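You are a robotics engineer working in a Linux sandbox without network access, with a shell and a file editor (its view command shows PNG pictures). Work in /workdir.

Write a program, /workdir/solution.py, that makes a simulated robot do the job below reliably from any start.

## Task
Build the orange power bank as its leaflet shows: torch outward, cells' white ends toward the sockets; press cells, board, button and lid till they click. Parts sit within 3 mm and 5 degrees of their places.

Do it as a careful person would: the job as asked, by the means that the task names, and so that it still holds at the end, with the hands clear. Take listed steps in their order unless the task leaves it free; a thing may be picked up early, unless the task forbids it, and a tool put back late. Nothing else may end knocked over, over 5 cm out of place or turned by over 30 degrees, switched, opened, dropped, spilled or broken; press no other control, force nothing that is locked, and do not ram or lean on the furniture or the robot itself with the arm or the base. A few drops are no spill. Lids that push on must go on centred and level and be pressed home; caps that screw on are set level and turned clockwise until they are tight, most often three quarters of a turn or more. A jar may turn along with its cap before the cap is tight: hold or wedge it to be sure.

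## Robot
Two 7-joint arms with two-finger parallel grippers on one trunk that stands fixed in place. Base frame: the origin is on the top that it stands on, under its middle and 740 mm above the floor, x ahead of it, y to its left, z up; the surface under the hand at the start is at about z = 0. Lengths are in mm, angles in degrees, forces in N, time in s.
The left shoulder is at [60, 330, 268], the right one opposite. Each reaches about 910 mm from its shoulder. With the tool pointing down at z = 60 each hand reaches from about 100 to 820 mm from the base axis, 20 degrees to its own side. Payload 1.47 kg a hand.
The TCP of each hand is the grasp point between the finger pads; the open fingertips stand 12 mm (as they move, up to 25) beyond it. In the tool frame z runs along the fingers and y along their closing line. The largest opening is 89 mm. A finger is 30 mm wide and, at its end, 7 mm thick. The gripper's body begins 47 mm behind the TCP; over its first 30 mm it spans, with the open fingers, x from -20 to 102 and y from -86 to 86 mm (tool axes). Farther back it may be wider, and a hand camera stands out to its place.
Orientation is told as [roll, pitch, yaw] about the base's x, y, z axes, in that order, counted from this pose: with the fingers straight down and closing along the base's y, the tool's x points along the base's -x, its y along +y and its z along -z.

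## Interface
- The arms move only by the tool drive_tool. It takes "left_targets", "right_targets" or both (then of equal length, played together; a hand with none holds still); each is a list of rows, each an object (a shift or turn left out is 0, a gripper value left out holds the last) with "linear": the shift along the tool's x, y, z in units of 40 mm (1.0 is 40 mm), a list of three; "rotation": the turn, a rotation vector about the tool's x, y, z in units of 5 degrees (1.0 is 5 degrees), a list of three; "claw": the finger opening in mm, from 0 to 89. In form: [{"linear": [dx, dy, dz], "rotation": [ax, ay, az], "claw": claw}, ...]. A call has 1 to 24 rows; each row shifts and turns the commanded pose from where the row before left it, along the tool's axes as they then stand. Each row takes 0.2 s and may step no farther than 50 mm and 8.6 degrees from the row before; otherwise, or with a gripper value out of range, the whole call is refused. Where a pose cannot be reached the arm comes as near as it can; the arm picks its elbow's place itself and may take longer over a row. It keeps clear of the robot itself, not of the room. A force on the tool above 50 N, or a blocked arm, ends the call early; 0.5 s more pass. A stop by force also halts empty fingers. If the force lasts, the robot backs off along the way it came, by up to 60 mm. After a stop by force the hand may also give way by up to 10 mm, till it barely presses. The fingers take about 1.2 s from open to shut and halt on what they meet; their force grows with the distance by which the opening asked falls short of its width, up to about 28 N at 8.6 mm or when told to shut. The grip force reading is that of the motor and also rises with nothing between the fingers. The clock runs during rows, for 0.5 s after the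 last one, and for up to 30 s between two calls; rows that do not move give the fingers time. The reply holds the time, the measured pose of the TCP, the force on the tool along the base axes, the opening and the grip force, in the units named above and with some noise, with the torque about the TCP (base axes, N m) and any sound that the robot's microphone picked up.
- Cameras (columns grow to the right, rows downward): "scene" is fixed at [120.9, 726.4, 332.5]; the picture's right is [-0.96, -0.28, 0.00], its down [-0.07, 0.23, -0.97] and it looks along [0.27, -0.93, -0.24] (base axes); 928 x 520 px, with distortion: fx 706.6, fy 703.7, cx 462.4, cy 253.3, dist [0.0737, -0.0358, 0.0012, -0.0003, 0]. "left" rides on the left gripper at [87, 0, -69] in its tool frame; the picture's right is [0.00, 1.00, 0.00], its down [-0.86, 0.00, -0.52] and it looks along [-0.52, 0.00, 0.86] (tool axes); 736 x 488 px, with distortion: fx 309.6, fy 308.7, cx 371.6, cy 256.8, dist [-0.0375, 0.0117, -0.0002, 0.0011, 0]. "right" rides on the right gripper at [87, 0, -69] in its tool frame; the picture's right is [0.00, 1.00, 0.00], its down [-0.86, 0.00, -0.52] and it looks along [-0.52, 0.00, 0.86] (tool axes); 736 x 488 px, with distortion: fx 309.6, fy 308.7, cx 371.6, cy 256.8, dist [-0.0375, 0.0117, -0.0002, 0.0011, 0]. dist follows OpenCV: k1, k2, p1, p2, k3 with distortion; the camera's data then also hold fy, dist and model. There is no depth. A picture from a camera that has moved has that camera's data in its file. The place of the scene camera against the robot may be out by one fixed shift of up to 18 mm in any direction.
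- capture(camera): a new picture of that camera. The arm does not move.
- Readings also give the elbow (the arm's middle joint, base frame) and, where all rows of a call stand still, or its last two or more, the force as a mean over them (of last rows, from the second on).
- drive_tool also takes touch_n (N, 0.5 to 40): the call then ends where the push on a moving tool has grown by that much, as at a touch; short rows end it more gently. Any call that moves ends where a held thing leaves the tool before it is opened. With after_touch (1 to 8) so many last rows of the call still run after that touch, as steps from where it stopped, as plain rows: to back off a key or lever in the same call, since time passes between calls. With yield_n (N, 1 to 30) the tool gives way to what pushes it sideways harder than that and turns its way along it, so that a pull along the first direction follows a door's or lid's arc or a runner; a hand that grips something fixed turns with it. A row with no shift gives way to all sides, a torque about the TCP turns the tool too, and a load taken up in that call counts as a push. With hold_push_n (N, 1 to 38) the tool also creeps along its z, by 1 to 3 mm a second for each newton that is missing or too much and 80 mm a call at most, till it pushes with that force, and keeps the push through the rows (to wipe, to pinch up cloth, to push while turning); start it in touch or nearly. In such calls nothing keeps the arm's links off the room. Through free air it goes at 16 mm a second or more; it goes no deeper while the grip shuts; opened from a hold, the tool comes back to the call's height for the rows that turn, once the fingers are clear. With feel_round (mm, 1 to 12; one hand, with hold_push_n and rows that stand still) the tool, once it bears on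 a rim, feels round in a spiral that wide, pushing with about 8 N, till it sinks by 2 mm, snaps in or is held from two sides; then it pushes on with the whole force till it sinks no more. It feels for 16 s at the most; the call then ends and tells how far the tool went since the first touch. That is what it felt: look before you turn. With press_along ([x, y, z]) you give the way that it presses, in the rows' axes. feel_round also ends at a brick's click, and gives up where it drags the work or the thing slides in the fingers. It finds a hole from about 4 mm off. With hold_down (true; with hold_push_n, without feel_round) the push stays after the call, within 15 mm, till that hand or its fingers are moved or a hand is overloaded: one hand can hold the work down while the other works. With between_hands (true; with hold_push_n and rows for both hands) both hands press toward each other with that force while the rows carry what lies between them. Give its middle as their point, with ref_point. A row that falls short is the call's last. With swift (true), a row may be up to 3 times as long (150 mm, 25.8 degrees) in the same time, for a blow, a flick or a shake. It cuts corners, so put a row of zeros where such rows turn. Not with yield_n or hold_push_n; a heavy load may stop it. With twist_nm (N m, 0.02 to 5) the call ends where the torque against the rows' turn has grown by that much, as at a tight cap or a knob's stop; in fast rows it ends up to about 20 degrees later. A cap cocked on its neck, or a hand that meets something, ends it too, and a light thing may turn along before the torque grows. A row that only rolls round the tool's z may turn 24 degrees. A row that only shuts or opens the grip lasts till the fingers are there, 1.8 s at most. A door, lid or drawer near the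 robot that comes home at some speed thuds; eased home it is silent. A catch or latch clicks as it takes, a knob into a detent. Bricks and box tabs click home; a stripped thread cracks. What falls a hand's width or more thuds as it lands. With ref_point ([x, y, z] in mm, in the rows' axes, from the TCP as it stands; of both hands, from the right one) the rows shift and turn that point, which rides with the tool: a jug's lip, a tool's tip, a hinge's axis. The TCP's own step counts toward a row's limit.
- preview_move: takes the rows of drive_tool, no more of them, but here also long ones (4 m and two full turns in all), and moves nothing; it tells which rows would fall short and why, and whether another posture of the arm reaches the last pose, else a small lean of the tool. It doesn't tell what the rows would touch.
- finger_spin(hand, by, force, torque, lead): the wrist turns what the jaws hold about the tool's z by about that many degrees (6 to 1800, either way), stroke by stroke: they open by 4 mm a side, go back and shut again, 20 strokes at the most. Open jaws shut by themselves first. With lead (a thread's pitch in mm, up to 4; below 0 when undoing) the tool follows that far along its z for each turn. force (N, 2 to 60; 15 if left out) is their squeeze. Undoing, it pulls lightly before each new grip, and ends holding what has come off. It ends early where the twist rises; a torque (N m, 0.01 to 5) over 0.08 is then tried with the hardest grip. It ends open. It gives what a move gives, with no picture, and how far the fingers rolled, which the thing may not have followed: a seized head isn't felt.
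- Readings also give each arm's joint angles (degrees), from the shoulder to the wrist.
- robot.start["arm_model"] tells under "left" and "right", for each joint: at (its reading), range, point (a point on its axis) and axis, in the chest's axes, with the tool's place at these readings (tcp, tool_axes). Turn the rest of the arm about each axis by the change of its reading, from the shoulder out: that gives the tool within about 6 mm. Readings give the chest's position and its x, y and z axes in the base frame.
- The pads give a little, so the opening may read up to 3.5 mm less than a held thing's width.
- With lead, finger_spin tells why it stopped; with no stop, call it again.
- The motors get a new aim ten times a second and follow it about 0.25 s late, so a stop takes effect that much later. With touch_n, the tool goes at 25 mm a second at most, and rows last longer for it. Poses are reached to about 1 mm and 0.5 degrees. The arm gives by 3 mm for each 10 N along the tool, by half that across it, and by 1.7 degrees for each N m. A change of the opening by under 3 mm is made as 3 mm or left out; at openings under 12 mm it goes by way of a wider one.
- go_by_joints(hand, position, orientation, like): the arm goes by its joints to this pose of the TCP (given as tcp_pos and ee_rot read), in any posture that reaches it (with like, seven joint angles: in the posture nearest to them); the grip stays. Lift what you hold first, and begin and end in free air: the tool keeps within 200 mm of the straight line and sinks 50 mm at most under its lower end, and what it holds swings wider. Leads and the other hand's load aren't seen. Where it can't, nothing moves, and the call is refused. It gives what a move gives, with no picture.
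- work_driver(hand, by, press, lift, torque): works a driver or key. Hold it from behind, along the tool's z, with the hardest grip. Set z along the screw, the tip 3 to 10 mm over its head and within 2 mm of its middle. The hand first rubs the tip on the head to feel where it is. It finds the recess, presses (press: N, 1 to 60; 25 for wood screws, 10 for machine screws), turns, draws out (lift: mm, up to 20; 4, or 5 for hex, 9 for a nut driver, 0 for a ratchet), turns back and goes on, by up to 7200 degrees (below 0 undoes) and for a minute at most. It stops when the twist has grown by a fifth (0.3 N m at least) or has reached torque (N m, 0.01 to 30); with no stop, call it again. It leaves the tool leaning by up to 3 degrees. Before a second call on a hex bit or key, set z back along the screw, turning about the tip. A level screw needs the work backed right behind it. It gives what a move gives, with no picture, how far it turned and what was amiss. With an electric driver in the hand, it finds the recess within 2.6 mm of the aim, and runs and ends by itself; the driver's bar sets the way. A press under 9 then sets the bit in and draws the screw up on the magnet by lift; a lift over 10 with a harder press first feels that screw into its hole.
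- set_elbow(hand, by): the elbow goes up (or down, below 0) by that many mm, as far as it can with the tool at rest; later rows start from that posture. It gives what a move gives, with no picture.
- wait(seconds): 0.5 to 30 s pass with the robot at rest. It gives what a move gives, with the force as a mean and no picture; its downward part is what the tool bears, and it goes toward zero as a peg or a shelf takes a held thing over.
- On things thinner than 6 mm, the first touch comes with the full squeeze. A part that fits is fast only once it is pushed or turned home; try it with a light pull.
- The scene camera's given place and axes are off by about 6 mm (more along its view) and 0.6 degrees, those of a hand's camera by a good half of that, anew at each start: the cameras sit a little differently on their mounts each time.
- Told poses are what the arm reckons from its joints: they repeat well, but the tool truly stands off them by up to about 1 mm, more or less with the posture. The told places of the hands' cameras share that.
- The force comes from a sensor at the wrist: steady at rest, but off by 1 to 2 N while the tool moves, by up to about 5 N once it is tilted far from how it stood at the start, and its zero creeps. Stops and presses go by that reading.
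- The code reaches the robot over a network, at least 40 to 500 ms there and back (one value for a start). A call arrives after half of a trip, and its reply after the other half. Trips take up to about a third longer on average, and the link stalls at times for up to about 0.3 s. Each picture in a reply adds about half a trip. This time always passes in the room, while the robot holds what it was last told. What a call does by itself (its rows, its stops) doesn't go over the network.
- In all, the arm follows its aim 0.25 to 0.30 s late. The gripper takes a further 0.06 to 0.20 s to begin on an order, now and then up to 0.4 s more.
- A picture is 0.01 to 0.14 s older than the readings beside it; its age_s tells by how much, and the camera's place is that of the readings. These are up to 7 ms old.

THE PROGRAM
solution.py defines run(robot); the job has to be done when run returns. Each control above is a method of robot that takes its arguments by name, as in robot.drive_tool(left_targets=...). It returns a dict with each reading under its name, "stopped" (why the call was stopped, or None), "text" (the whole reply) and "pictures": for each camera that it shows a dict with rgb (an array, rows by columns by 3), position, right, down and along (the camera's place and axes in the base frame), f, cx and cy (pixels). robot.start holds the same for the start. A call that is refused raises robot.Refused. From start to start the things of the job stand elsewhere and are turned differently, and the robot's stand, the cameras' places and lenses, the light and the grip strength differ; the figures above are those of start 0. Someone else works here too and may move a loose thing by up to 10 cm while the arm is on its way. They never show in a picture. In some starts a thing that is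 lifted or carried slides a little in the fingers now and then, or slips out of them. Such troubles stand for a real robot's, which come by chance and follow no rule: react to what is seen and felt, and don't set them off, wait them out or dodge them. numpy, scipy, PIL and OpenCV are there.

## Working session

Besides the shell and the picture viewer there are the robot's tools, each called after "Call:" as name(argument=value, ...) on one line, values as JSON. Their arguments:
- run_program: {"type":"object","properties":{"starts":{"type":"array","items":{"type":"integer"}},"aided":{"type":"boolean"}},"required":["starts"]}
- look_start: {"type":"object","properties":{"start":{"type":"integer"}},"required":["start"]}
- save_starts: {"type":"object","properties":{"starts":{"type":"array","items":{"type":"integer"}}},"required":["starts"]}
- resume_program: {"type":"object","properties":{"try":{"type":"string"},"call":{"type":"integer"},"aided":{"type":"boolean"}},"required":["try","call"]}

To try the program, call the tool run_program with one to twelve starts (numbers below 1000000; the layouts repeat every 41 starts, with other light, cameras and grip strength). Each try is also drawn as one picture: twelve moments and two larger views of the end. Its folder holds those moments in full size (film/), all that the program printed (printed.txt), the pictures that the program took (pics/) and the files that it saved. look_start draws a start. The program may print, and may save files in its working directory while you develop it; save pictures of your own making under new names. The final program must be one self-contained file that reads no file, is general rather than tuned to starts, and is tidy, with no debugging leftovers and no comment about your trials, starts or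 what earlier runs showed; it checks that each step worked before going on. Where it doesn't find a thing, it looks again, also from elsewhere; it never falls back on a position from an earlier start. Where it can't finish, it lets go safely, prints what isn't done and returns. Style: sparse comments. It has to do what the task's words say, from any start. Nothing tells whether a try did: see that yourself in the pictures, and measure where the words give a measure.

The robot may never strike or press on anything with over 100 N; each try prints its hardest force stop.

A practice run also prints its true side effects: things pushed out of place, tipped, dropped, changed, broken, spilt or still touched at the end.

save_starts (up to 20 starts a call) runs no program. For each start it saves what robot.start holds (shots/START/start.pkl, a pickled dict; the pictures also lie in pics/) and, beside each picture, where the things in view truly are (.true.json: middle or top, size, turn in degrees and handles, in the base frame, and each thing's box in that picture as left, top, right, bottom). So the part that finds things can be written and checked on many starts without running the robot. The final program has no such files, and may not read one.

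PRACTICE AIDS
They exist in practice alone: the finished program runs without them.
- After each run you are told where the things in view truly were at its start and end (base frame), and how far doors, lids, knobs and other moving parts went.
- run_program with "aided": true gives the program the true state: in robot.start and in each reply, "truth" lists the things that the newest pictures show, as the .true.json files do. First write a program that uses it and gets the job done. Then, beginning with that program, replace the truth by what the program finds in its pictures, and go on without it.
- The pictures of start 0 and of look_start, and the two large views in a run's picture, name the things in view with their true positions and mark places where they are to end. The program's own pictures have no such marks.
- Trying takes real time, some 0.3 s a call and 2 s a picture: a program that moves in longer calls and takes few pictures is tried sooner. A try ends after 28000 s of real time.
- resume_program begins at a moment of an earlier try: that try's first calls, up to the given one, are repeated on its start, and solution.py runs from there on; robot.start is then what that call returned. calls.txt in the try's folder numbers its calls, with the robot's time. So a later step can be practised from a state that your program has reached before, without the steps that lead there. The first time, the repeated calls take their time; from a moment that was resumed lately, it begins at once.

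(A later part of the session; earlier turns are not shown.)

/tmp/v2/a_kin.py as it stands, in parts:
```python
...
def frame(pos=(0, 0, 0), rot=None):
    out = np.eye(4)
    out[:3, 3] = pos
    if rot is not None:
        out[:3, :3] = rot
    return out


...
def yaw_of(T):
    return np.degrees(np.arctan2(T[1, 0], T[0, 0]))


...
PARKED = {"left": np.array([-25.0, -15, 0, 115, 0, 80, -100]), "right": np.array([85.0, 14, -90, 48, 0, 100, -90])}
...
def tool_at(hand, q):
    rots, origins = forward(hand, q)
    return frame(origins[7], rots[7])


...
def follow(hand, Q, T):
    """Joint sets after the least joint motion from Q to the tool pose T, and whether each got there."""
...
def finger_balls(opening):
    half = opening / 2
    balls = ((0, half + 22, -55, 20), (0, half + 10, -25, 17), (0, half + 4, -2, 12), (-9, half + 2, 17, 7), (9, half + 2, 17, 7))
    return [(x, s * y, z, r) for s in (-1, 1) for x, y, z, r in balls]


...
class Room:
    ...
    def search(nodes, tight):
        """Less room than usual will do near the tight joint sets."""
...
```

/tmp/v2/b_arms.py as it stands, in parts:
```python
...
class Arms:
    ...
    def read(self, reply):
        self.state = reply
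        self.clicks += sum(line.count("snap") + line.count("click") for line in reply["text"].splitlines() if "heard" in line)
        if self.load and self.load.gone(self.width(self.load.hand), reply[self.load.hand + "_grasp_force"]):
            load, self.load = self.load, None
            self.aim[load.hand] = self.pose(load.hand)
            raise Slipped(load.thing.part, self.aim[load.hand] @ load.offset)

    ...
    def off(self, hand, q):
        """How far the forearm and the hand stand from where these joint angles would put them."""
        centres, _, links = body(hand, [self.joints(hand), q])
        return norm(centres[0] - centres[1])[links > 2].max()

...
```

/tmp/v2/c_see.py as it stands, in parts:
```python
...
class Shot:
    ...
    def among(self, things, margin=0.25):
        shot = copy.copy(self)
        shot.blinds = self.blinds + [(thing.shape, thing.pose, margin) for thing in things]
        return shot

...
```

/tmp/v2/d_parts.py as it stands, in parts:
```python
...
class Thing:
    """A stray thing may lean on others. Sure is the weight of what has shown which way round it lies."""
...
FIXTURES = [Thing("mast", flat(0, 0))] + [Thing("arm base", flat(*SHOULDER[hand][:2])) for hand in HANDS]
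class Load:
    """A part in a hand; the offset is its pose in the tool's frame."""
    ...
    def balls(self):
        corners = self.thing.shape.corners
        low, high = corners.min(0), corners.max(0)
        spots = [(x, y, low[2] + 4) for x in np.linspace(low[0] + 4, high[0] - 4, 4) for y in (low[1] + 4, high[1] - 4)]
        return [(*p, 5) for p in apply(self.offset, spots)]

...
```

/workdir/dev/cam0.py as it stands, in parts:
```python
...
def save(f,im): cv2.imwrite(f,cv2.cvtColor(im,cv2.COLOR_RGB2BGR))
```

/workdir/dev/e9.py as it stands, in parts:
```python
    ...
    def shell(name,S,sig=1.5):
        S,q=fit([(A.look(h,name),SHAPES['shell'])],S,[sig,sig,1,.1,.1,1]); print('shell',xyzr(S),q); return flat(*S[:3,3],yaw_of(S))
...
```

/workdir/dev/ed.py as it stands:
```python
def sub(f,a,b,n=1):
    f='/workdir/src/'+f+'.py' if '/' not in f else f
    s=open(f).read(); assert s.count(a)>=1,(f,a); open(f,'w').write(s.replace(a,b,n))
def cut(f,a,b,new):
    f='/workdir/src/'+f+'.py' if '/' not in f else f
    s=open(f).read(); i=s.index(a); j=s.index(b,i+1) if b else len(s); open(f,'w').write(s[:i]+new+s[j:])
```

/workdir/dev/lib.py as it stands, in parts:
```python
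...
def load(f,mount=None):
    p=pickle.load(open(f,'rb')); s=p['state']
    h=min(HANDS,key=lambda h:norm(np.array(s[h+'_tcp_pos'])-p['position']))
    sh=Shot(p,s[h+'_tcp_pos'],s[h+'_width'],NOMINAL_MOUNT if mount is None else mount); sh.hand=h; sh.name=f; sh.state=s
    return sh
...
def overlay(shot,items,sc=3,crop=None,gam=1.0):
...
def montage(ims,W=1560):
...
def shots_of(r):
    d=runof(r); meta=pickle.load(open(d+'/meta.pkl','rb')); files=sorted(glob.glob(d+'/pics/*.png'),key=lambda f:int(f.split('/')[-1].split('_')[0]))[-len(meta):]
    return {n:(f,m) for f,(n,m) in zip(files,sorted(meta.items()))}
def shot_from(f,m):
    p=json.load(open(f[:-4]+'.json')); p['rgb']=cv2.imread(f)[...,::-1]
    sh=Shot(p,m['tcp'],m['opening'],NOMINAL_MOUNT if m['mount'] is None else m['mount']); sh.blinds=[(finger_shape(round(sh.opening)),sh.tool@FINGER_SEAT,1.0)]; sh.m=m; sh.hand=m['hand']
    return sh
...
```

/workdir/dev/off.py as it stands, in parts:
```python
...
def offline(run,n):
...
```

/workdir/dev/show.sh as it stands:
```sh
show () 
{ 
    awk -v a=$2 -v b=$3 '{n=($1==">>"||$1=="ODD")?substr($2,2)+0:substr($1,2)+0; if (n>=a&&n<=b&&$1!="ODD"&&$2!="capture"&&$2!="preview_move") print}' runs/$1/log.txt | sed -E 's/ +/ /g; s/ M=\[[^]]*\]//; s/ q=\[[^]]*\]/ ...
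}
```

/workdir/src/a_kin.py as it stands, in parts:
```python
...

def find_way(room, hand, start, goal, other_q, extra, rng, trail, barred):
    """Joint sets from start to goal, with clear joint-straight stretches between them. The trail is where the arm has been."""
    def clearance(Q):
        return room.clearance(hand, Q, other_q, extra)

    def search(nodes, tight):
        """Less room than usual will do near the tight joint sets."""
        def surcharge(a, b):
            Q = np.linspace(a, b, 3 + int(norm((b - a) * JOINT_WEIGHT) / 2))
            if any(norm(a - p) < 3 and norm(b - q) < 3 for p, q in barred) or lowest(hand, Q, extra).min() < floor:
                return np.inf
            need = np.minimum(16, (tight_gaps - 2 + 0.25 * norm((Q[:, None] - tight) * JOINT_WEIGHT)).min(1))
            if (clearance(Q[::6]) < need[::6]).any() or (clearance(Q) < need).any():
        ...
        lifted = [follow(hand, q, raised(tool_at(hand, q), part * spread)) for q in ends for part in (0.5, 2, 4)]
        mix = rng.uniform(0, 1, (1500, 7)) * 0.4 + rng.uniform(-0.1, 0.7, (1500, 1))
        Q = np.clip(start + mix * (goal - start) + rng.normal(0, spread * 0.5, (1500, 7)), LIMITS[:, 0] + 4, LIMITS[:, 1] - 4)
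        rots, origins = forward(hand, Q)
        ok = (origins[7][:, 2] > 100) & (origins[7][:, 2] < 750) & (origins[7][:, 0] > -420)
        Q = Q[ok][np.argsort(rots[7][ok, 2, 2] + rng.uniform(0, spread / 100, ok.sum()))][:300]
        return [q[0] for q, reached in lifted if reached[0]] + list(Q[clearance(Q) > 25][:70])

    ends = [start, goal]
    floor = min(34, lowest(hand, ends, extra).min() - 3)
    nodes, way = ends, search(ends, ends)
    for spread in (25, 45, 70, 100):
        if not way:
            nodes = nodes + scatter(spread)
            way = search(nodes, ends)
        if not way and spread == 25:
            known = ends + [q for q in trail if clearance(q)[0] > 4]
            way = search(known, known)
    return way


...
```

```bash
cd /workdir; grep -E '^(>>|ODD)' runs/073_start64/log.txt | grep -v -E "would fall short|TRUE|paint|lens" | cut -c1-150 | tail -40; . dev/show.sh; W=170 show 073_start64 505 535
```

```text
>> #449 sight pad [ 1.   -0.25 -0.39 -0.    0.   -0.24] 0.92 | true-fit [ 0.2 -0.3  0.3] 0 tilt 0
>> #452 shut pad [ 0.2   0.34 -0.68  0.1   0.1   0.07] (36.0, 5.1, array([ 0.4, -0.2,  0.8])) 
>> #463 load pad [ 0.38 -0.   -0.41 -0.   -0.03 -0.  ] 0.71 | true-fit [0.6 0.3 0.2] -0 tilt 0
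>> #463 shell  [ 0.61 -0.3  -1.28  0.    0.02 -0.01] 0.97 | true-fit [ 0.4 -0.   0.2] -0 tilt 0
>> #466 shell  [-0.01 -0.09  0.11 -0.    0.02  0.07] 0.99 | true-fit [ 0.3 -0.   0. ] -0 tilt 0
>> #468 down pad [ 0.66  0.03 -0.06  0.1  -0.2   0.08] -0.0 
>> #474 shell  [-0.12 -0.04 -0.14  0.01  0.04 -0.13] 0.96 | true-fit [0.3 0.1 0.2] -0 tilt 0
>> #474 check pad [ 0.26  0.13 -0.4  -0.04  0.23 -0.01] 0.98 | true-fit [-0.2  0.7  0.6] 180 tilt 0
>> #474 ==== STEP 10 pad real 778s
>> #474 plan pad right cost 114 price 18 [ 476.75 -369.98] lift 0.0
>> #486 sight pad [ 1.27 -0.15 -0.72 -0.    0.   -0.36] 0.96 | true-fit [0.4 0.2 0.6] 0 tilt 0
>> #489 shut pad [ 0.39  0.41 -0.41  0.07  0.1  -0.15] (36.0, 6.1, array([ 0.5, -0.1, -0.1])) 
>> #497 load pad [ 1.29  0.   -0.55 -0.   -0.39  0.  ] 0.7 | true-fit [0.  1.3 0.7] -0 tilt 0
>> #497 shell  [-0.19 -0.23  0.31  0.03 -0.01  0.05] 0.97 | true-fit [ 0.   0.2 -0.1] -0 tilt 0
>> #500 shell  [0.19 0.02 0.4  0.04 0.05 0.04] 0.92 | true-fit [ 0.1  0.  -0.5] -0 tilt 0
>> #502 down pad [ 0.49  0.37 -0.51  0.01  0.2   0.04] -0.0 
>> #508 shell  [-0.14  0.12 -0.04  0.02  0.06 -0.11] 0.9 | true-fit [ 0.2  0.2 -0.5] -0 tilt 0
>> #508 check pad [ 0.35 -0.14 -0.8  -0.12  0.19 -0.04] 1.0 | true-fit [0.8 0.5 0.4] -180 tilt 0
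>> #508 ==== STEP 11 lid real 833s
>> #508 plan lid right cost 112 price 18 [ 472.28 -494.93] lift 0.0
>> #517 sight lid [ 0.29 -1.42 -0.84 -0.   -0.    0.06] 0.99 | true-fit [-0.6 -0.7  0.9] 0 tilt 0
>> #517 way lid 2.07 [np.float64(-0.51)]
>> #520 shut lid [-0.45  0.15  0.51 -0.05  0.    0.22] (46.3, 26.1, array([ 0.7, -0.2, -0.2])) 
>> #537 load lid [ 0.61 -0.01  0.53  0.    1.19 -0.07] 0.73 | true-fit [ 0.1 -0.3 -0.2] -1 tilt 0
>> #537 slid lid
>> #537 shell  [ 0.53 -0.13  0.06 -0.01 -0.04  0.13] 0.96 | true-fit [ 0.1 -0.3 -0.5] -0 tilt 0
>> #537 pads pad [ 0.09  0.28 -0.27 -0.19 -0.11 -0.05] 0.83 | true-fit [-0.4  0.4 -0.2] 180 tilt 0
>> #537 pads pad [ 0.12 -0.19 -0.03 -0.07  0.44  0.03] 0.76 | true-fit [-0.3  0.1 -0.5] 180 tilt 0
>> #542 TILT torch plate 7 x+1.2 step 11 shell tilt 0
>> #543 TILT torch plate 0 x+0.1 step 11 shell tilt 0
>> #543 down lid [-1.43 -0.55 -2.98  0.17 -0.01  0.12] -1 
>> #549 check lid [-0.02 -0.16  0.22  0.05 -0.44 -0.31] 1.0 | true-fit [0.1 0.1 1.9] 0 tilt 0
>> #554 touch lid [ 0.64  0.01 -1.1   0.   -0.1   0.15] [ 0.5 -0.1  0.6] 
>> #558 pressed lid [-1.11 -0.65  0.6   0.1  -0.3   0.05] (array([-2.7, -4.9, 21.4]), True) 
>> #569 shell  [-0.16 -0.11 -0.65 -0.   -0.07 -0.29] 0.99 | true-fit [ 0.1 -0.8  0.1] 0 tilt 0
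>> #572 shut shell [ 0.12 -0.41  0.37  0.1   0.    0.06] (46.3, 23.8, array([0.3, 0.2, 0.5])) 
>> #573 TILT torch plate 4 x+0.2 step 12 shell tilt 4
>> #574 TILT torch plate 0 x+0.2 step 12 shell tilt 0
>> #575 TILT socket plate 4 x-0.1 step 12 shell tilt 4
>> #576 TILT socket plate 0 x-0.1 step 12 shell tilt 0
#505 drive_tool right {} t=677.8 p=[159.1, -116.2, 86.4] r=[0.0, -11.7, -84.9] F=[0.7, -0.2, -0.8] w=43.7 g=0.1
#506 drive_tool right {} t=679.4 p=[159.2, -116.2, 86.3] r=[0.0, -11.8, -84.9] F=[0.3, -0.3, -0.5] w=59.5 g=0.1
#507 wait None {'seconds': 0.5}
>> #508 shell [-0.14 0.12 -0.04 0.02 0.06 -0.11] 0.9 | true-fit [ 0.2 0.2 -0.5] -0 tilt 0
>> #508 check pad [ 0.35 -0.14 -0.8 -0.12 0.19 -0.04] 1.0 | true-fit [0.8 0.5 0.4] -180 tilt 0
>> #508 paint pad 0.97
>> #508 ==== STEP 11 lid real 833s
>> #508 plan lid right cost 112 price 18 [ 472.28 -494.93] lift 0.0
#509 go_by_joints right {} t=684.3 p=[364.0, -181.4, 85.6] r=[10.6, -8.6, 136.9] F=[0.5, 0.0, -0.1] w=59.5 g=0.1 dq=4.5
>> #509 TRUE [161.0, -141.0, 6.0] 0 to +1.1 -0.2 z14 t0 co +0.8 +0.4 z14 t0 so -0.1 +0.1 z14 t0 li -381.8 -278.8 z7 t0
#510 go_by_joints right {} t=686.9 p=[477.9, -495.2, 70.3] r=[0.0, 12.0, -0.2] F=[0.6, 0.0, -0.3] w=59.5 g=0.0 dq=0.3
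>> #510 TRUE [161.0, -141.0, 6.0] 0 to +1.1 -0.2 z14 t0 co +0.8 +0.4 z14 t0 so -0.1 +0.1 z14 t0 li -381.8 -278.8 z7 t0
#512 go_by_joints right {} t=688.7 p=[502.1, -450.7, 70.1] r=[0.0, 12.0, 0.0] F=[0.4, -0.5, 0.0] w=59.5 g=0.1 dq=0.1
>> #512 TRUE [161.0, -141.0, 6.0] 0 to +1.1 -0.2 z14 t0 co +0.8 +0.4 z14 t0 so -0.1 +0.1 z14 t0 li -381.8 -278.8 z7 t0
#513 wait None {'seconds': 0.5}
>> #513 TRUE [161.0, -141.0, 6.0] 0 to +1.1 -0.2 z14 t0 co +0.8 +0.4 z14 t0 so -0.1 +0.1 z14 t0 li -381.8 -278.8 z7 t0
#515 go_by_joints right {} t=691.6 p=[477.7, -495.6, 70.1] r=[0.0, 12.0, -0.3] F=[0.5, -0.5, -0.1] w=59.5 g=0.0 dq=0.1
>> #515 TRUE [161.0, -141.0, 6.0] 0 to +1.1 -0.2 z14 t0 co +0.8 +0.4 z14 t0 so -0.1 +0.1 z14 t0 li -381.8 -278.8 z7 t0
#516 wait None {'seconds': 0.5}
>> #516 TRUE [161.0, -141.0, 6.0] 0 to +1.1 -0.2 z14 t0 co +0.8 +0.4 z14 t0 so -0.1 +0.1 z14 t0 li -381.8 -278.8 z7 t0
>> #517 sight lid [ 0.29 -1.42 -0.84 -0. -0. 0.06] 0.99 | true-fit [-0.6 -0.7 0.9] 0 tilt 0
>> #517 way lid 2.07 [np.float64(-0.51)]
#518 drive_tool right {} t=694.1 p=[477.4, -496.7, 49.1] r=[0.0, 12.1, -0.2] F=[0.4, -0.2, 0.1] w=59.5 g=0.0
>> #518 TRUE [161.0, -141.0, 6.0] 0 to +1.1 -0.2 z14 t0 co +0.8 +0.4 z14 t0 so -0.1 +0.1 z14 t0 li -381.8 -278.8 z7 t0
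#519 drive_tool right {'touch_n': 5} t=696.5 p=[477.6, -496.2, 26.7] r=[0.0, 12.0, -0.3] F=[0.6, -0.4, 0.0] w=59.5 g=0.1
>> #519 TRUE [161.0, -141.0, 6.0] 0 to +1.1 -0.2 z14 t0 co +0.8 +0.4 z14 t0 so -0.1 +0.1 z14 t0 li -381.8 -278.8 z7 t0
#520 drive_tool right {} t=698.3 p=[477.7, -496.2, 26.7] r=[0.0, 12.0, -0.3] F=[0.7, -0.2, -0.2] w=46.3 g=26.1
>> #520 TRUE [161.0, -141.0, 6.0] 0 to +1.1 -0.2 z14 t0 co +0.8 +0.4 z14 t0 so -0.1 +0.1 z14 t0 li -380.8 -279.9 z7 t0
>> #520 shut lid [-0.45 0.15 0.51 -0.05 0. 0.22] (46.3, 26.1, array([ 0.7, -0.2, -0.2])) 
#521 drive_tool right {} t=700.0 p=[478.0, -496.6, 44.7] r=[0.0, 12.0, -0.3] F=[0.0, -0.3, -0.6] w=46.3 g=26.8
>> #521 TRUE [161.0, -141.0, 6.0] 0 to +1.1 -0.2 z14 t0 co +0.8 +0.4 z14 t0 so -0.1 +0.1 z14 t0 li -381.8 -279.8 z25 t0
#522 drive_tool right {} t=701.0 p=[477.5, -496.4, 68.8] r=[0.0, 12.0, -0.3] F=[0.9, -0.2, -1.0] w=46.3 g=26.2
>> #522 TRUE [161.0, -141.0, 6.0] 0 to +1.1 -0.2 z14 t0 co +0.8 +0.4 z14 t0 so -0.1 +0.1 z14 t0 li -381.8 -279.8 z49 t0
#523 go_by_joints right {} t=702.5 p=[353.5, -181.9, 95.4] r=[10.0, 9.6, 48.9] F=[0.1, -0.6, -0.8] w=46.3 g=27.0 dq=4.6
>> #523 TRUE [161.0, -141.0, 6.0] 0 to +1.1 -0.2 z14 t0 co +0.8 +0.4 z14 t0 so -0.1 +0.1 z14 t0 li -58.1 -182.6 z76 t10
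#524 go_by_joints right {} t=703.8 p=[159.9, -136.2, 93.1] r=[0.3, 12.1, 95.1] F=[0.6, -0.4, -0.8] w=46.8 g=27.2 dq=0.6
>> #524 TRUE [161.0, -141.0, 6.0] 0 to +1.1 -0.2 z14 t0 co +0.8 +0.4 z14 t0 so -0.1 +0.1 z14 t0 li +0.1 +1.0 z74 t0
#525 go_by_joints right {} t=704.7 p=[160.1, -136.5, 81.1] r=[-0.1, 11.9, 94.9] F=[0.5, -0.5, -0.7] w=46.8 g=26.8 dq=1.7
>> #525 TRUE [161.0, -141.0, 6.0] 0 to +1.1 -0.2 z14 t0 co +0.8 +0.4 z14 t0 so -0.1 +0.1 z14 t0 li +0.0 +0.0 z62 t0
#527 drive_tool right {} t=705.5 p=[160.2, -136.4, 81.4] r=[-0.1, 11.9, 94.9] F=[0.4, -0.7, -0.5] w=46.8 g=26.5
>> #527 TRUE [161.0, -141.0, 6.0] 0 to +1.1 -0.2 z14 t0 co +0.8 +0.4 z14 t0 so -0.1 +0.1 z14 t0 li +0.0 +0.0 z62 t0
#528 go_by_joints right {} t=706.9 p=[239.4, -119.4, 81.4] r=[-0.1, 11.9, 94.9] F=[0.4, -0.3, -0.5] w=46.8 g=26.5 dq=0.7
>> #528 TRUE [161.0, -141.0, 6.0] 0 to +1.1 -0.2 z14 t0 co +0.8 +0.4 z14 t0 so -0.1 +0.1 z14 t0 li +10.1 -80.2 z62 t0
#529 wait None {'seconds': 0.5}
>> #529 TRUE [161.0, -141.0, 6.0] 0 to +1.1 -0.2 z14 t0 co +0.8 +0.4 z14 t0 so -0.1 +0.1 z14 t0 li +10.1 -80.2 z62 t0
#531 go_by_joints right {} t=709.2 p=[159.5, -136.3, 81.3] r=[-0.1, 11.9, 94.9] F=[0.9, -0.7, -0.8] w=46.8 g=27.0 dq=2.1
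>> #531 TRUE [161.0, -141.0, 6.0] 0 to +1.1 -0.2 z14 t0 co +0.8 +0.4 z14 t0 so -0.1 +0.1 z14 t0 li +0.1 +1.0 z62 t0
#532 go_by_joints right {} t=710.2 p=[79.4, -133.7, 81.0] r=[-0.1, 12.0, 94.9] F=[0.6, -0.4, -0.7] w=46.8 g=26.8 dq=1.0
>> #532 TRUE [161.0, -141.0, 6.0] 0 to +1.1 -0.2 z14 t0 co +0.8 +0.4 z14 t0 so -0.1 +0.1 z14 t0 li +10.0 +80.4 z62 t0
#533 wait None {'seconds': 0.5}
>> #533 TRUE [161.0, -141.0, 6.0] 0 to +1.1 -0.2 z14 t0 co +0.8 +0.4 z14 t0 so -0.1 +0.1 z14 t0 li +10.0 +80.4 z62 t0
#535 go_by_joints right {} t=712.5 p=[160.8, -136.2, 81.3] r=[-0.1, 11.9, 94.9] F=[0.6, -0.1, -0.3] w=46.8 g=27.0 dq=4.1
>> #535 TRUE [161.0, -141.0, 6.0] 0 to +1.1 -0.2 z14 t0 co +0.8 +0.4 z14 t0 so -0.1 +0.1 z14 t0 li +0.0 +0.0 z62 t0
```

```bash
cd /workdir; ls runs/073_start64 runs/073_start64/film; cat dev/kin.py
```

```text
runs/073_start64:
calls.txt
film
film.png
log.txt
meta.pkl
pics
printed.txt
solution.py
state1.pkl
state10.pkl
state11.pkl
state2.pkl
state3.pkl
state4.pkl
state5.pkl
state6.pkl
state7.pkl
state8.pkl
state9.pkl

runs/073_start64/film:
00_0s.png
01_27s.png
02_81s.png
03_108s.png
04_141s.png
05_180s.png
06_255s.png
07_324s.png
08_406s.png
09_501s.png
10_687s.png
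11_790s.png
"""Kinematic dry run of the whole job on random layouts."""
import pickle,sys,time,os,traceback
os.environ['OMP_NUM_THREADS']=os.environ['OPENBLAS_NUM_THREADS']='1'
SRC=os.environ.get('SRC','/workdir/src')
for f in ('a_kin','b_arms','c_see','d_parts','e_find','f_job'): exec(open(f'{SRC}/{f}.py').read())
np.set_printoptions(precision=1,suppress=True,linewidth=200)
LAY=pickle.load(open('/workdir/dev/layouts.pkl','rb'))
class Fake:
    class Refused(Exception): pass
    def __init__(s):
        s.q={'left':np.array([43.0,-15.3,-5.4,119.2,-1.5,75.9,-141.7]),'right':np.array([19.3,-25.1,-3.4,132.8,-1.5,72.5,-163.3])}
        s.w={h:89. for h in HANDS}; s.n=0; s.path=0; s.start=s.reply(); s.short=0
    def reply(s,stopped=None):
        s.n+=1; o={'stopped':stopped,'text':''}
        for h in HANDS:
            T=tool_at(h,s.q[h]); o[h+'_tcp_pos']=T[:3,3]; o[h+'_ee_rot']=Rotation.from_matrix(T[:3,:3]@TOOL_DOWN).as_euler('xyz',degrees=True)
            o[h+'_joint angles']=s.q[h]; o[h+'_width']=s.w[h]; o[h+'_grasp_force']=20; o[h+'_ft_force']=[0,0,0]
        return o
    def wait(s,seconds): return s.reply()
    def preview_move(s,**k): return {'text':''}
    def drive_tool(s,left_targets=None,right_targets=None,**k):
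        h='left' if left_targets else 'right'; T=tool_at(h,s.q[h])
        for row in left_targets or right_targets:
            T=T@twist(np.r_[40*np.array(row.get('linear',(0,0,0))),5*np.array(row.get('rotation',(0,0,0)))])
            if 'claw' in row: s.w[h]=row['claw']
        Q,ok=follow(h,s.q[h],T); s.q[h]=Q[0]; s.short+=not ok[0]
        return s.reply()
    def go_by_joints(s,hand,position,orientation,like):
        s.path+=norm((np.array(like)-s.q[hand])*JOINT_WEIGHT); s.q[hand]=np.array(like); return s.reply()
def layout(seed,cramp=False):
    r=np.random.default_rng(seed); front=r.choice([505,505,505,505,455])
    new=r.choice([-420,-420,-420,-470,-520,-620,-670,-720]); room=Room((front,new)); d=front-505
    out=[Thing('cell rest',flat(305+d,new+465,0,-90))]
    for kind,xs,ys in (('plate rest',(140,275),(80,270)),('board rest',(235,440),(95,275)),('pad rest',(310,465),(30,235))):
        for _ in range(5000):
            t=Thing(kind,flat(r.uniform(*xs)+d*(kind!='plate rest'),new+r.uniform(*ys),0,-90+r.uniform(-24,24))); P=apply(t.pose,t.shape.points[::3])
            if norm(t.pose[:2,3]-[60,-330])>115 and all(o.shape.distance(apply(inv(o.pose),P)).min()>20 for o in out+FIXTURES): break
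        out.append(t)
        out+=[Thing(k,t.pose@p) for k,p in RACK.items()] if kind=='plate rest' else [Thing('board',t.pose@flat(.8,0,13))] if kind=='board rest' else [Thing('pad',t.pose@p.pose) for p in RESTING_PADS]
    for kind in ('shell','lid','cell','cell','cell','cell','button'):
        for _ in range(5000):
            x=r.uniform(50,front-15 if kind!='shell' else 370 if not cramp else 170); y=new+r.uniform(15,590 if kind!='shell' else 520)
            if kind=='shell' and not cramp and r.uniform()<.5: x=r.uniform(200,370)
            t=Thing(kind,flat(x,y,RESTING.get(kind,0),r.uniform(0,360))); P=apply(t.pose,t.shape.points[::3])
            if P[:,0].max()<front+15 and P[:,1].min()>new-25 and norm(t.pose[:2,3]-[60,-330])>160 and norm(t.pose[:2,3])>135 and all(o.shape.distance(apply(inv(o.pose),P)).min()>(45 if o in FIXTURES else 22) for o in out+FIXTURES): break
        out.append(t)
    return room,out
class Sim(Builder):
    verbose=False
    def __init__(s,room,things):
        super().__init__(Fake()); s.room=room; s.events=[]; s.worst=0; s.slow=0
        s.shell=[t for t in things if t.kind=='shell'][0]; s.rests={t.kind:t for t in things if 'rest' in t.kind}
        s.loose=[t for t in things if t.kind!='shell' and 'rest' not in t.kind]; s.first=True; s.fitlog=[]
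    def note(s,what,kind,*a):
        if what=='again': s.events.append('%d:%s'%(len(s.fitted),str(kind)[:34]))
        if what=='plan' and (kind.startswith('shell') or kind.startswith('relay')) and a[0].hand: s.events.append('%d:%s'%(len(s.fitted),kind))
        if s.verbose and what in('plan','again'): print(what,kind,*( (a[0].hand,round(a[0].cost),a[0].hand and a[0].pick.posture,a[0].hand and a[0].put.posture) if what=='plan' and a[0].hand else ()),flush=True)
    def look(s,hand): return Thing('pad',np.eye(4))
    def calibrate(s,hand): s.mount[hand]=NOMINAL_MOUNT
    def held(s,shot): return []
    def survey(s):
        s.rise(s.hand)
        for x,y in SURVEYS[0][1]: s.view_from(x,s.room.mat_right+y,SURVEYS[0][0])
        s.stale=False
    def sight(s,hand,thing): s.side_looks(hand,SIDE_VIEWS,1+(thing.part in SLOTS))
    def sight_shell(s,*a): pass
    def sight_load(s,*a): pass
    def check_pads(s,*a): pass
    def check(s,*a): pass
    def in_slot(s,seat): return True
    def grip(s,hand,thing,grasp,opening):
        s.line(hand,thing.pose@grasp.pose); s.claw(hand,grasp.width); return inv(grasp.pose)
    def lower(s,goal,entry,stop): s.line(s.load.hand,raised(goal,max(stop,0))); return max(stop,0)
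    def hook_on(s,goal,end): s.line(s.load.hand,goal); return 0
    def press(s,kind,seat):
        if kind in PRESS_SPOTS: goal=s.poise(kind,seat,PRESS_SPOTS[kind][0]); s.line(s.hand,raised(goal,HOVER))
    def go(s,hand,posture):
        t=time.process_time()
        try: super().go(hand,posture)
        finally: s.slow=max(s.slow,time.process_time()-t)
        s.fitlog.append((hand,posture))
    carry=0; tours=()
    def travel(s,hand,goal):
        s.leg=[]; super().travel(hand,goal)
        if s.load and s.load.hand==hand and s.leg:
            P=np.vstack(s.leg); L=norm(np.diff(P,axis=0)).sum(); s.carry+=L
            if L>750 or P[:,0].min()<-40 or P[:,2].max()>250: s.events.append('TOUR %d:%s L%d x%d z%d'%(len(s.fitted),s.load.thing.kind[:4],L,P[:,0].min(),P[:,2].max()))
    leg=[]
    def by_joints(s,hand,q,splits=3):
        s.leg.append(np.array([tool_at(hand,s.joints(hand))[:3,3],tool_at(hand,q)[:3,3]])); return super().by_joints(hand,q,splits)
Thing.among=lambda s,*a:s
def dry(seed,cramp=False,verbose=False):
    room,things=layout(seed,cramp); B=Sim(room,things); B.verbose=verbose; t=time.process_time(); p0=B.shell.pose
    try: B.build(); res='ok'
    except Trouble as e: res='FAIL %s'%e
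    except Exception: res='CRASH '+traceback.format_exc()[-600:]
    flips=sum(q[5]<0 or abs(q[4])>100 for h,q in B.fitlog); ev=collections.Counter(B.events)
    print(seed,res,'| room %d shell %s %d -> %s %d | cpu %d slow %d path %d flips %d/%d short %d carry %d |'%(room.mat_right,p0[:2,3].round(),yaw_of(p0),B.shell.pose[:2,3].round(),yaw_of(B.shell.pose),time.process_time()-t,B.slow,B.robot.path,flips,len(B.fitlog),B.robot.short,B.carry),', '.join(k+(' x%d'%n if n>1 else '') for k,n in ev.items()),flush=True)
    return B
if __name__=='__main__':
    for seed in eval(sys.argv[1]): dry(seed,seed>=1000,len(sys.argv)>2)
```

View /workdir/runs/073_start64/film/10_687s.png

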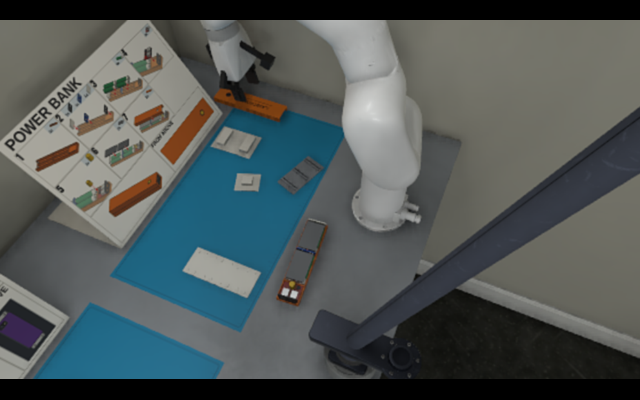

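View /workdir/runs/073_start64/film/11_790s.png

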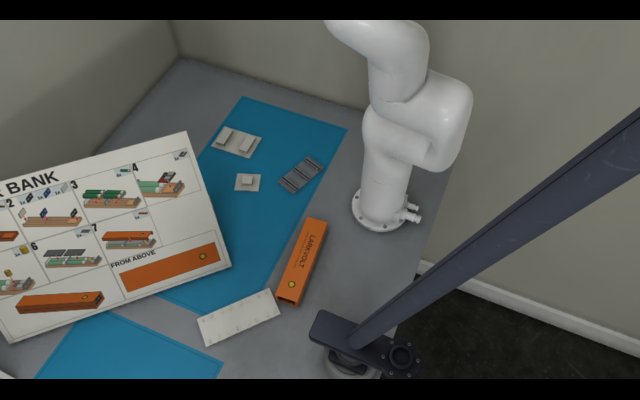

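```bash
cd /workdir; python3 - <<'E'
exec(open('/workdir/dev/ed.py').read())
sub('a_kin','''def find_way(room, hand, start, goal, other_q, extra, rng, trail, barred):
    """Joint sets from start to goal, with clear joint-straight stretches between them. The trail is where the arm has been."""
    def clearance(Q):
        return room.clearance(hand, Q, other_q, extra)
''','''def way_out(hand, q, clearance):
    """The joint set after the shift that draws the tool and its load out of a tight corner; q itself if there is none."""
    for _ in range(12):
        if clearance(q)[0] > 3:
            break
        steps = [follow(hand, q, frame(10 * way) @ tool_at(hand, q)) for way in np.vstack([np.eye(3), -np.eye(3)[:2]])]
        best = max((Q[0] for Q, reached in steps if reached[0]), key=lambda p: clearance(p)[0], default=q)
        if clearance(best)[0] < clearance(q)[0] + 3:
            break
        q = best
    return q


def find_way(room, hand, first, last, other_q, extra, rng, trail, barred):
    """Joint sets from first to last, with clear joint-straight stretches between them. The trail is where the arm has been."""
    def clearance(Q):
        return room.clearance(hand, Q, other_q, extra)
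''')
sub('a_kin','''    ends = [start, goal]
    floor''','''    start, goal = ends = [way_out(hand, q, clearance) for q in (first, last)]
    floor''')
sub('a_kin','''            way = search(known, known)
    return way
''','''            way = search(known, known)
    return way and [first] * (start is not first) + way + [last] * (goal is not last)
''')
E
cat dev/off.py; grep -n -E '^#(522|523|524) ' runs/073_start64/log.txt | cut -c1-400
```

```text
exec(open('/workdir/dev/lib.py').read())
for f in ('b_arms','e_find','f_job'): exec(open(f'/workdir/src/{f}.py').read())
def offline(run,n):
    m=pickle.load(open('/workdir/runs/%s/meta.pkl'%run,'rb')); m=m[max(k for k in m if k<=n)]
    B=Builder.__new__(Builder); things=[Thing(*t) for t in m['things']]; i=[t.kind for t in things].index('shell'); B.shell=things[i]
    B.fitted=[Thing(*s) for s in STEPS[:len(things)-i-1]]; B.loose=[t for t in things[:i] if 'rest' not in t.kind and t.kind not in('mast','arm base')]; B.rests={t.kind:t for t in things[:i] if 'rest' in t.kind}
    B.todo=STEPS[len(B.fitted):]; B.barred=[]; B.hand=m['hand']; B.load=None; B.note=lambda *a:None
    B.state={h+'_joint angles':PARKED[h] for h in HANDS}
    if 'room' in m: B.room=Room(m['room'])
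    else: S=shots_of(run); B.room=Room(np.array(mat_corner([shot_from(*S[k]) for k in S if S[k][1]['opening']<5][:3]))-[5,0])
    return B
712:#522 drive_tool right {} t=701.0 p=[477.5, -496.4, 68.8] r=[0.0, 12.0, -0.3] F=[0.9, -0.2, -1.0] M=[0.03, 0.14, 0.0] w=46.3 g=26.2 q=[15.5, 21.9, -37.2, 120.9, 11.0, 53.4, 151.8]
714:#523 go_by_joints right {} t=702.5 p=[353.5, -181.9, 95.4] r=[10.0, 9.6, 48.9] F=[0.1, -0.6, -0.8] M=[-0.06, -0.11, -0.03] w=46.3 g=27.0 q=[41.0, -4.8, -17.2, 144.4, 4.5, 53.1, 152.9] dq=4.6 like=[36.4, -4.4, -12.9, 144.1, 5.6, 53.4, 151.7]
716:#524 go_by_joints right {} t=703.8 p=[159.9, -136.2, 93.1] r=[0.3, 12.1, 95.1] F=[0.6, -0.4, -0.8] M=[0.04, 0.08, 0.0] w=46.8 g=27.2 q=[57.7, -30.2, 10.8, 167.1, -0.1, 53.5, 151.6] dq=0.6 like=[57.3, -30.6, 11.4, 167.2, 0.1, 53.5, 151.5]
```

```bash
cd /workdir; grep -E '^(>>|ODD|   find shell)' runs/073_start179/log.txt | grep -v -E "would fall short|TRUE|paint|lens" | cut -c1-150 | head -70; grep TRUE runs/073_start179/log.txt | head -2
```

```text
>> #15 calibrated left 0.97 [ 2.22 -1.52 -4.45  0.06 -0.12 -0.07]
   find shell 0.96 0.40 [404.91 -40.29   0.04]
   find shell 0.94 0.90 [ 124.69 -137.69   -0.03]
>> #25 stock 3 1 {}
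>> #25 plan shell to 104 -137 -159 left cost 26 price 0 [ 124.69 -137.69] lift 0.0
>> #34 sight shell [ 0.29  0.07  0.7   0.   -0.   -0.38] 0.93 | true-fit [ 0.3 -0.  -0.7] -0 tilt 0
>> #37 shut shell [ 0.17  0.29 -0.44 -0.1   0.1  -0.18] (46.4, 23.4, array([-0.1,  0.9,  3.4])) 
>> #44 down shell [ 0.08 -0.7  -0.9   0.   -0.   -0.1 ] -4 
>> #47 plan torch plate left cost 41 price 0 [ 241.15 -240.91] lift 0.0
>> #61 sight torch plate [ 0.29  0.11 -0.08  0.    0.7   0.29] 0.94 | true-fit [-0.3  0.2  0. ] -0 tilt 0
>> #64 shut torch plate [ 0.05  0.   -0.51 -0.1   0.1   0.07] (2.3, 24.5, array([ 0.5, -0.2,  0.5])) 
>> #71 load torch plate [ 0.01 -0.36  0.09 -0.34  0.01 -0.01] 0.98 | true-fit [-0.5  0.6 -0.4] 0 tilt 0
>> #71 shell  [0.04 0.13 0.34 0.01 0.   0.15] 0.97 | true-fit [ 0.3  0.8 -0.3] 0 tilt 0
>> #74 shell  [-0.08 -0.18  0.25  0.01  0.01 -0.01] 0.96 | true-fit [ 0.3  0.6 -0.5] 0 tilt 0
>> #76 down torch plate [ 0.61  0.06  0.02 -0.1   0.1   0.04] -1.5 
>> #78 shell  [-0.01  0.31 -0.29  0.02  0.01 -0.02] 0.96 | true-fit [ 0.2 -0.1 -0.3] 0 tilt 0
>> #78 slot torch plate 0.2 0.4
>> #85 shell  [ 0.   -0.2  -0.03  0.01  0.   -0.02] 0.96 | true-fit [ 0.3 -0.3 -0.2] 0 tilt 0
>> #85 check torch plate [ 0.08  0.09  0.15 -0.23  0.17 -0.02] 0.97 | true-fit [-0.3 -0.1  0.4] 0 tilt 0
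>> #85 ==== STEP 1 contact plate real 192s
>> #85 plan contact plate left cost 45 price 0 [ 241.39 -278.91] lift 0.0
>> #98 sight contact plate [ 0.31  0.05  0.03  0.    0.55 -1.04] 0.92 | true-fit [-0.5  0.2  0. ] -0 tilt 0
>> #101 shut contact plate [-0.15  0.08  0.61  0.1   0.2  -0.18] (2.3, 24.2, array([ 0.4, -0.3,  0.4])) 
>> #108 load contact plate [ 0.04 -0.84 -0.35 -0.07  0.01 -0.03] 0.89 | true-fit [ 0.5 -0.6  0.5] 0 tilt 0
>> #108 shell  [-0.11  0.08  0.12  0.01 -0.   -0.02] 0.96 | true-fit [ 0.1 -0.2 -0.4] 0 tilt 0
>> #111 shell  [ 0.13  0.06 -0.18  0.01  0.    0.04] 0.96 | true-fit [ 0.2 -0.1 -0.2] 0 tilt 0
>> #113 down contact plate [ 0.61  0.15 -0.17 -0.    0.1   0.02] -1.5 
>> #115 shell  [ 0.44  0.02  0.11  0.01 -0.    0.03] 0.94 | true-fit [ 0.6  0.  -0.3] 0 tilt 0
>> #115 slot contact plate 0.5 -0.2
>> #122 shell  [-0.13 -0.11  0.07  0.01 -0.    0.03] 0.96 | true-fit [ 0.6 -0.1 -0.4] 0 tilt 0
>> #122 check contact plate [ 0.57 -0.26  0.11  0.01 -0.13  0.32] 0.59 | true-fit [ 0.4 -0.1  0.3] -0 tilt 0
>> #122 ==== STEP 2 socket plate real 251s
>> #122 plan socket plate left cost 131 price 0 [ 240.68 -316.99] lift 0.0
>> #126 again the left hand cannot come down there
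>> #126 plan socket plate left cost 173 price 18 [ 240.68 -316.99] lift 0.0
>> #138 sight socket plate [ 0.64  1.19 -0.15  0.   -1.04 -1.89] 0.99 | true-fit [-0.9  0.6  0.1] 0 tilt 0
>> #141 shut socket plate [-0.13 -0.19 -0.4   0.08  0.1   0.1 ] (2.3, 24.3, array([ 0.3, -0.1,  0.8])) 
ODD #143 drive_tool left ['stopped in row 2 (left hand): the held thing left the tool; the commanded pose is now the measured one']
>> #143 again the socket plate slipped out of the fingers
   find shell 0.75 0.70 [  93.08 -141.69    0.11]
   find shell 0.60 0.43 [405.15 -40.52   0.05]
>> #161 stock 5 1 {}
>> #169 again the socket plate had to be laid over to show which way is up
   find shell 0.76 0.66 [  44.91 -159.86    0.11]
   find shell 0.54 0.45 [404.95 -40.61   0.04]
>> #187 stock 5 1 {}
ODD #193 drive_tool left ['left hand out of reach, approached as far as the arm can: row 16 (row 16: the arm is stretched; short by 5.0 mm and 0.0 deg
>> #195 again the socket plate had to be laid over to show which way is up
   find shell 0.66 0.75 [  38.98 -162.23    0.22]
   find shell 0.56 0.46 [405.24 -40.41   0.03]
>> #212 stock 5 1 {}
>> #212 plan socket plate right cost 327 price 18 [ 215.91 -379.77] lift 0.0
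>> #223 calibrated right 0.99 [-3.85 -0.96  7.87  0.26  0.26  0.14]
>> #243 sight socket plate [ 0.1   0.25 -0.95  0.27  0.58 -0.4 ] 0.63 | true-fit [-1.3 -2.4 -2. ] 1 tilt 13
>> #246 shut socket plate [ 0.08  0.14  0.27 -0.07  0.1  -0.13] (2.3, 24.3, array([0.4, 0.3, 0. ])) 
>> #248 again no clear way for the right arm
>> #248 again the socket plate cannot be put in as it is held
>> #249 SLIDE socket plate [-0.01 -0.64  2.45  0.  ] w 2.3
>> #253 TILT torch plate 6 x-0.7 step 2 shell tilt 0
>> #254 TILT torch plate 1 x+0.2 step 2 shell tilt 0
>> #254 feel socket plate [  2.71   1.19 -27.91   0.02  -0.2   -0.12] 0 
ODD #255 drive_tool right ['the right tool went since the first touch: [0.1, -1.3, -0.6]']
>> #255 TILT torch plate 7 x+0.9 step 2 shell tilt 0
>> #255 down socket plate [  2.41   0.08 -27.05  -0.01  -0.1   -0.9 ] -4 
>> #256 TILT torch plate 0 x-0.0 step 2 shell tilt 0
   find shell 0.66 0.73 [  49.59 -155.69    0.2 ]
   find shell 0.56 0.45 [405.02 -40.61   0.03]
>> #278 stock 5 1 {}
>> #278 plan socket plate none
>> #278 plan relay none
```

View /workdir/runs/073_start179/film.png

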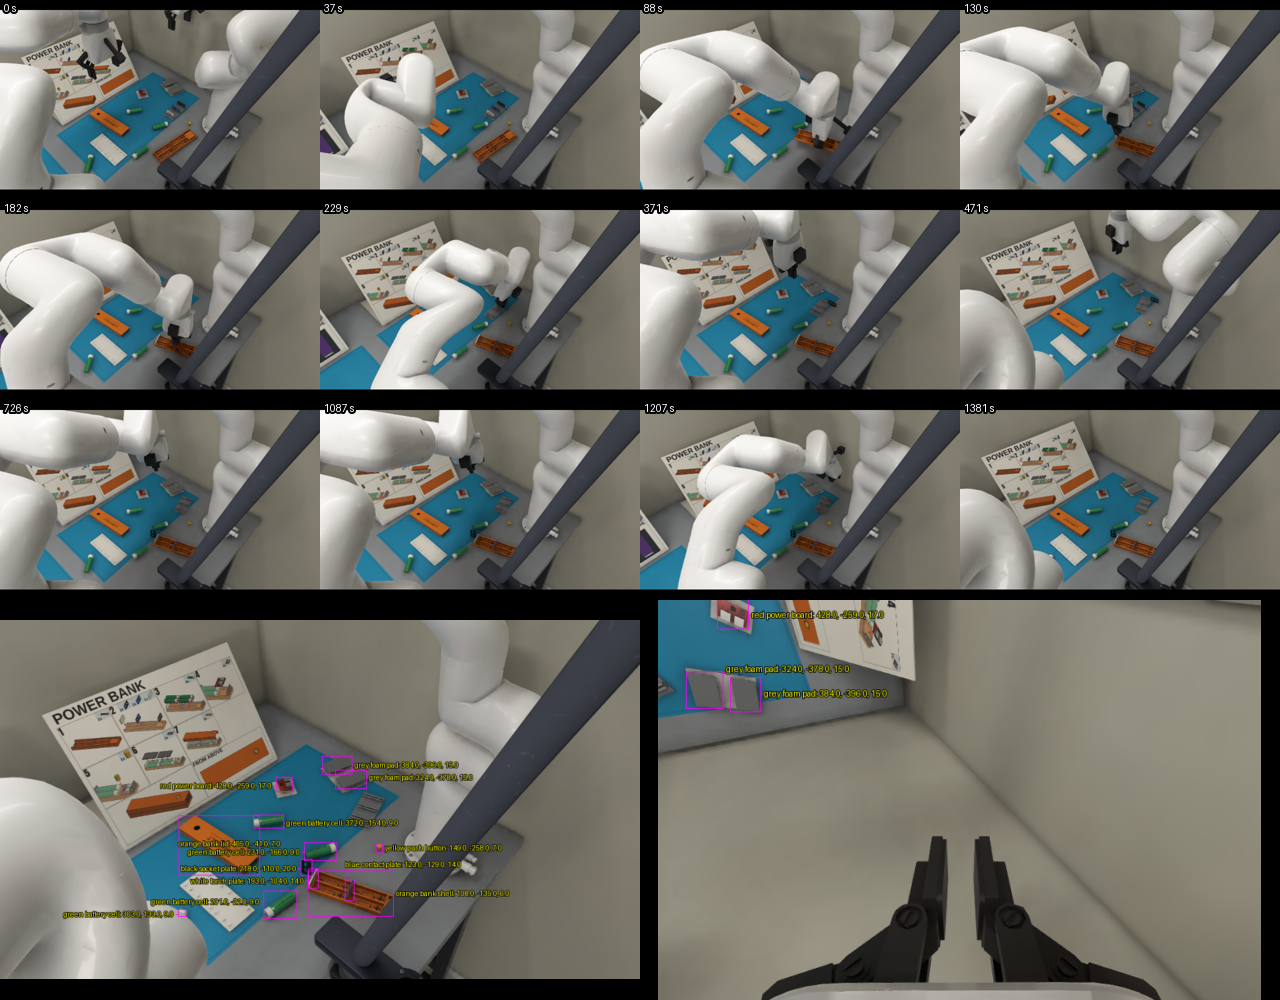

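```bash
cd /workdir; cat > dev/t_way.py <<'E'
exec(open('/workdir/dev/off.py').read())
B=offline('073_start64',517); m=pickle.load(open('/workdir/runs/073_start64/meta.pkl','rb'))[537]
L=Load('right',Thing('lid',np.eye(4)),None,m['load'][1],46)
extra=finger_balls(46)+L.balls()
q0=np.array([15.5, 21.9, -37.2, 120.9, 11.0, 53.4, 151.8]); q1=np.array([57.3, -30.6, 11.4, 167.2, 0.1, 53.5, 151.5])
t=time.time(); way=find_way(B.room,'right',q0,q1,PARKED['left'],extra,np.random.default_rng(0),(),()); print(time.time()-t)
for q in way: T=tool_at('right',q); print(q,T[:3,3],yaw_of(T),B.room.clearance('right',q,PARKED['left'],extra))
E
python3 dev/t_way.py
```

```text
0.19254040718078613
[ 15.5  21.9 -37.2 120.9  11.   53.4 151.8] [ 477.04 -496.27   68.25] 179.74036255229728 [-22.39]
[ 17.03  17.   -39.19 127.45   8.03  50.89 152.58] [ 447.04 -496.27   68.25] 179.74038612856492 [3.71]
[ 42.36 -26.62 -15.89 151.58 -11.73  55.81 155.99] [ 346.69 -200.49  167.55] -121.13428763754821 [57.72]
[ 57.3 -30.6  11.4 167.2   0.1  53.5 151.5] [ 160.52 -136.11   93.98] -84.95775627904239 [65.14]
```

```bash
cd /workdir; cat > dev/t_re.py <<'E'
exec(open('/workdir/dev/off.py').read())
run='073_start179'; S=shots_of(run); ims=[]
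for n in (161,187):
    ks=[k for k in S if k<=n][-5:]; B=offline(run,161)
    for k in ks:
        sh=shot_from(*S[k]).among(FIXTURES,2.0)
        try: ims.append(cv2.resize(overlay(sh,[(B.shell.shape,B.shell.pose)],1,(0,0,736,488)),None,fx=.7,fy=.7))
        except Exception as e: print(e)
    break
save('/tmp/a.png',montage(ims))
E
python3 dev/t_re.py
```

```text
(no output)
```

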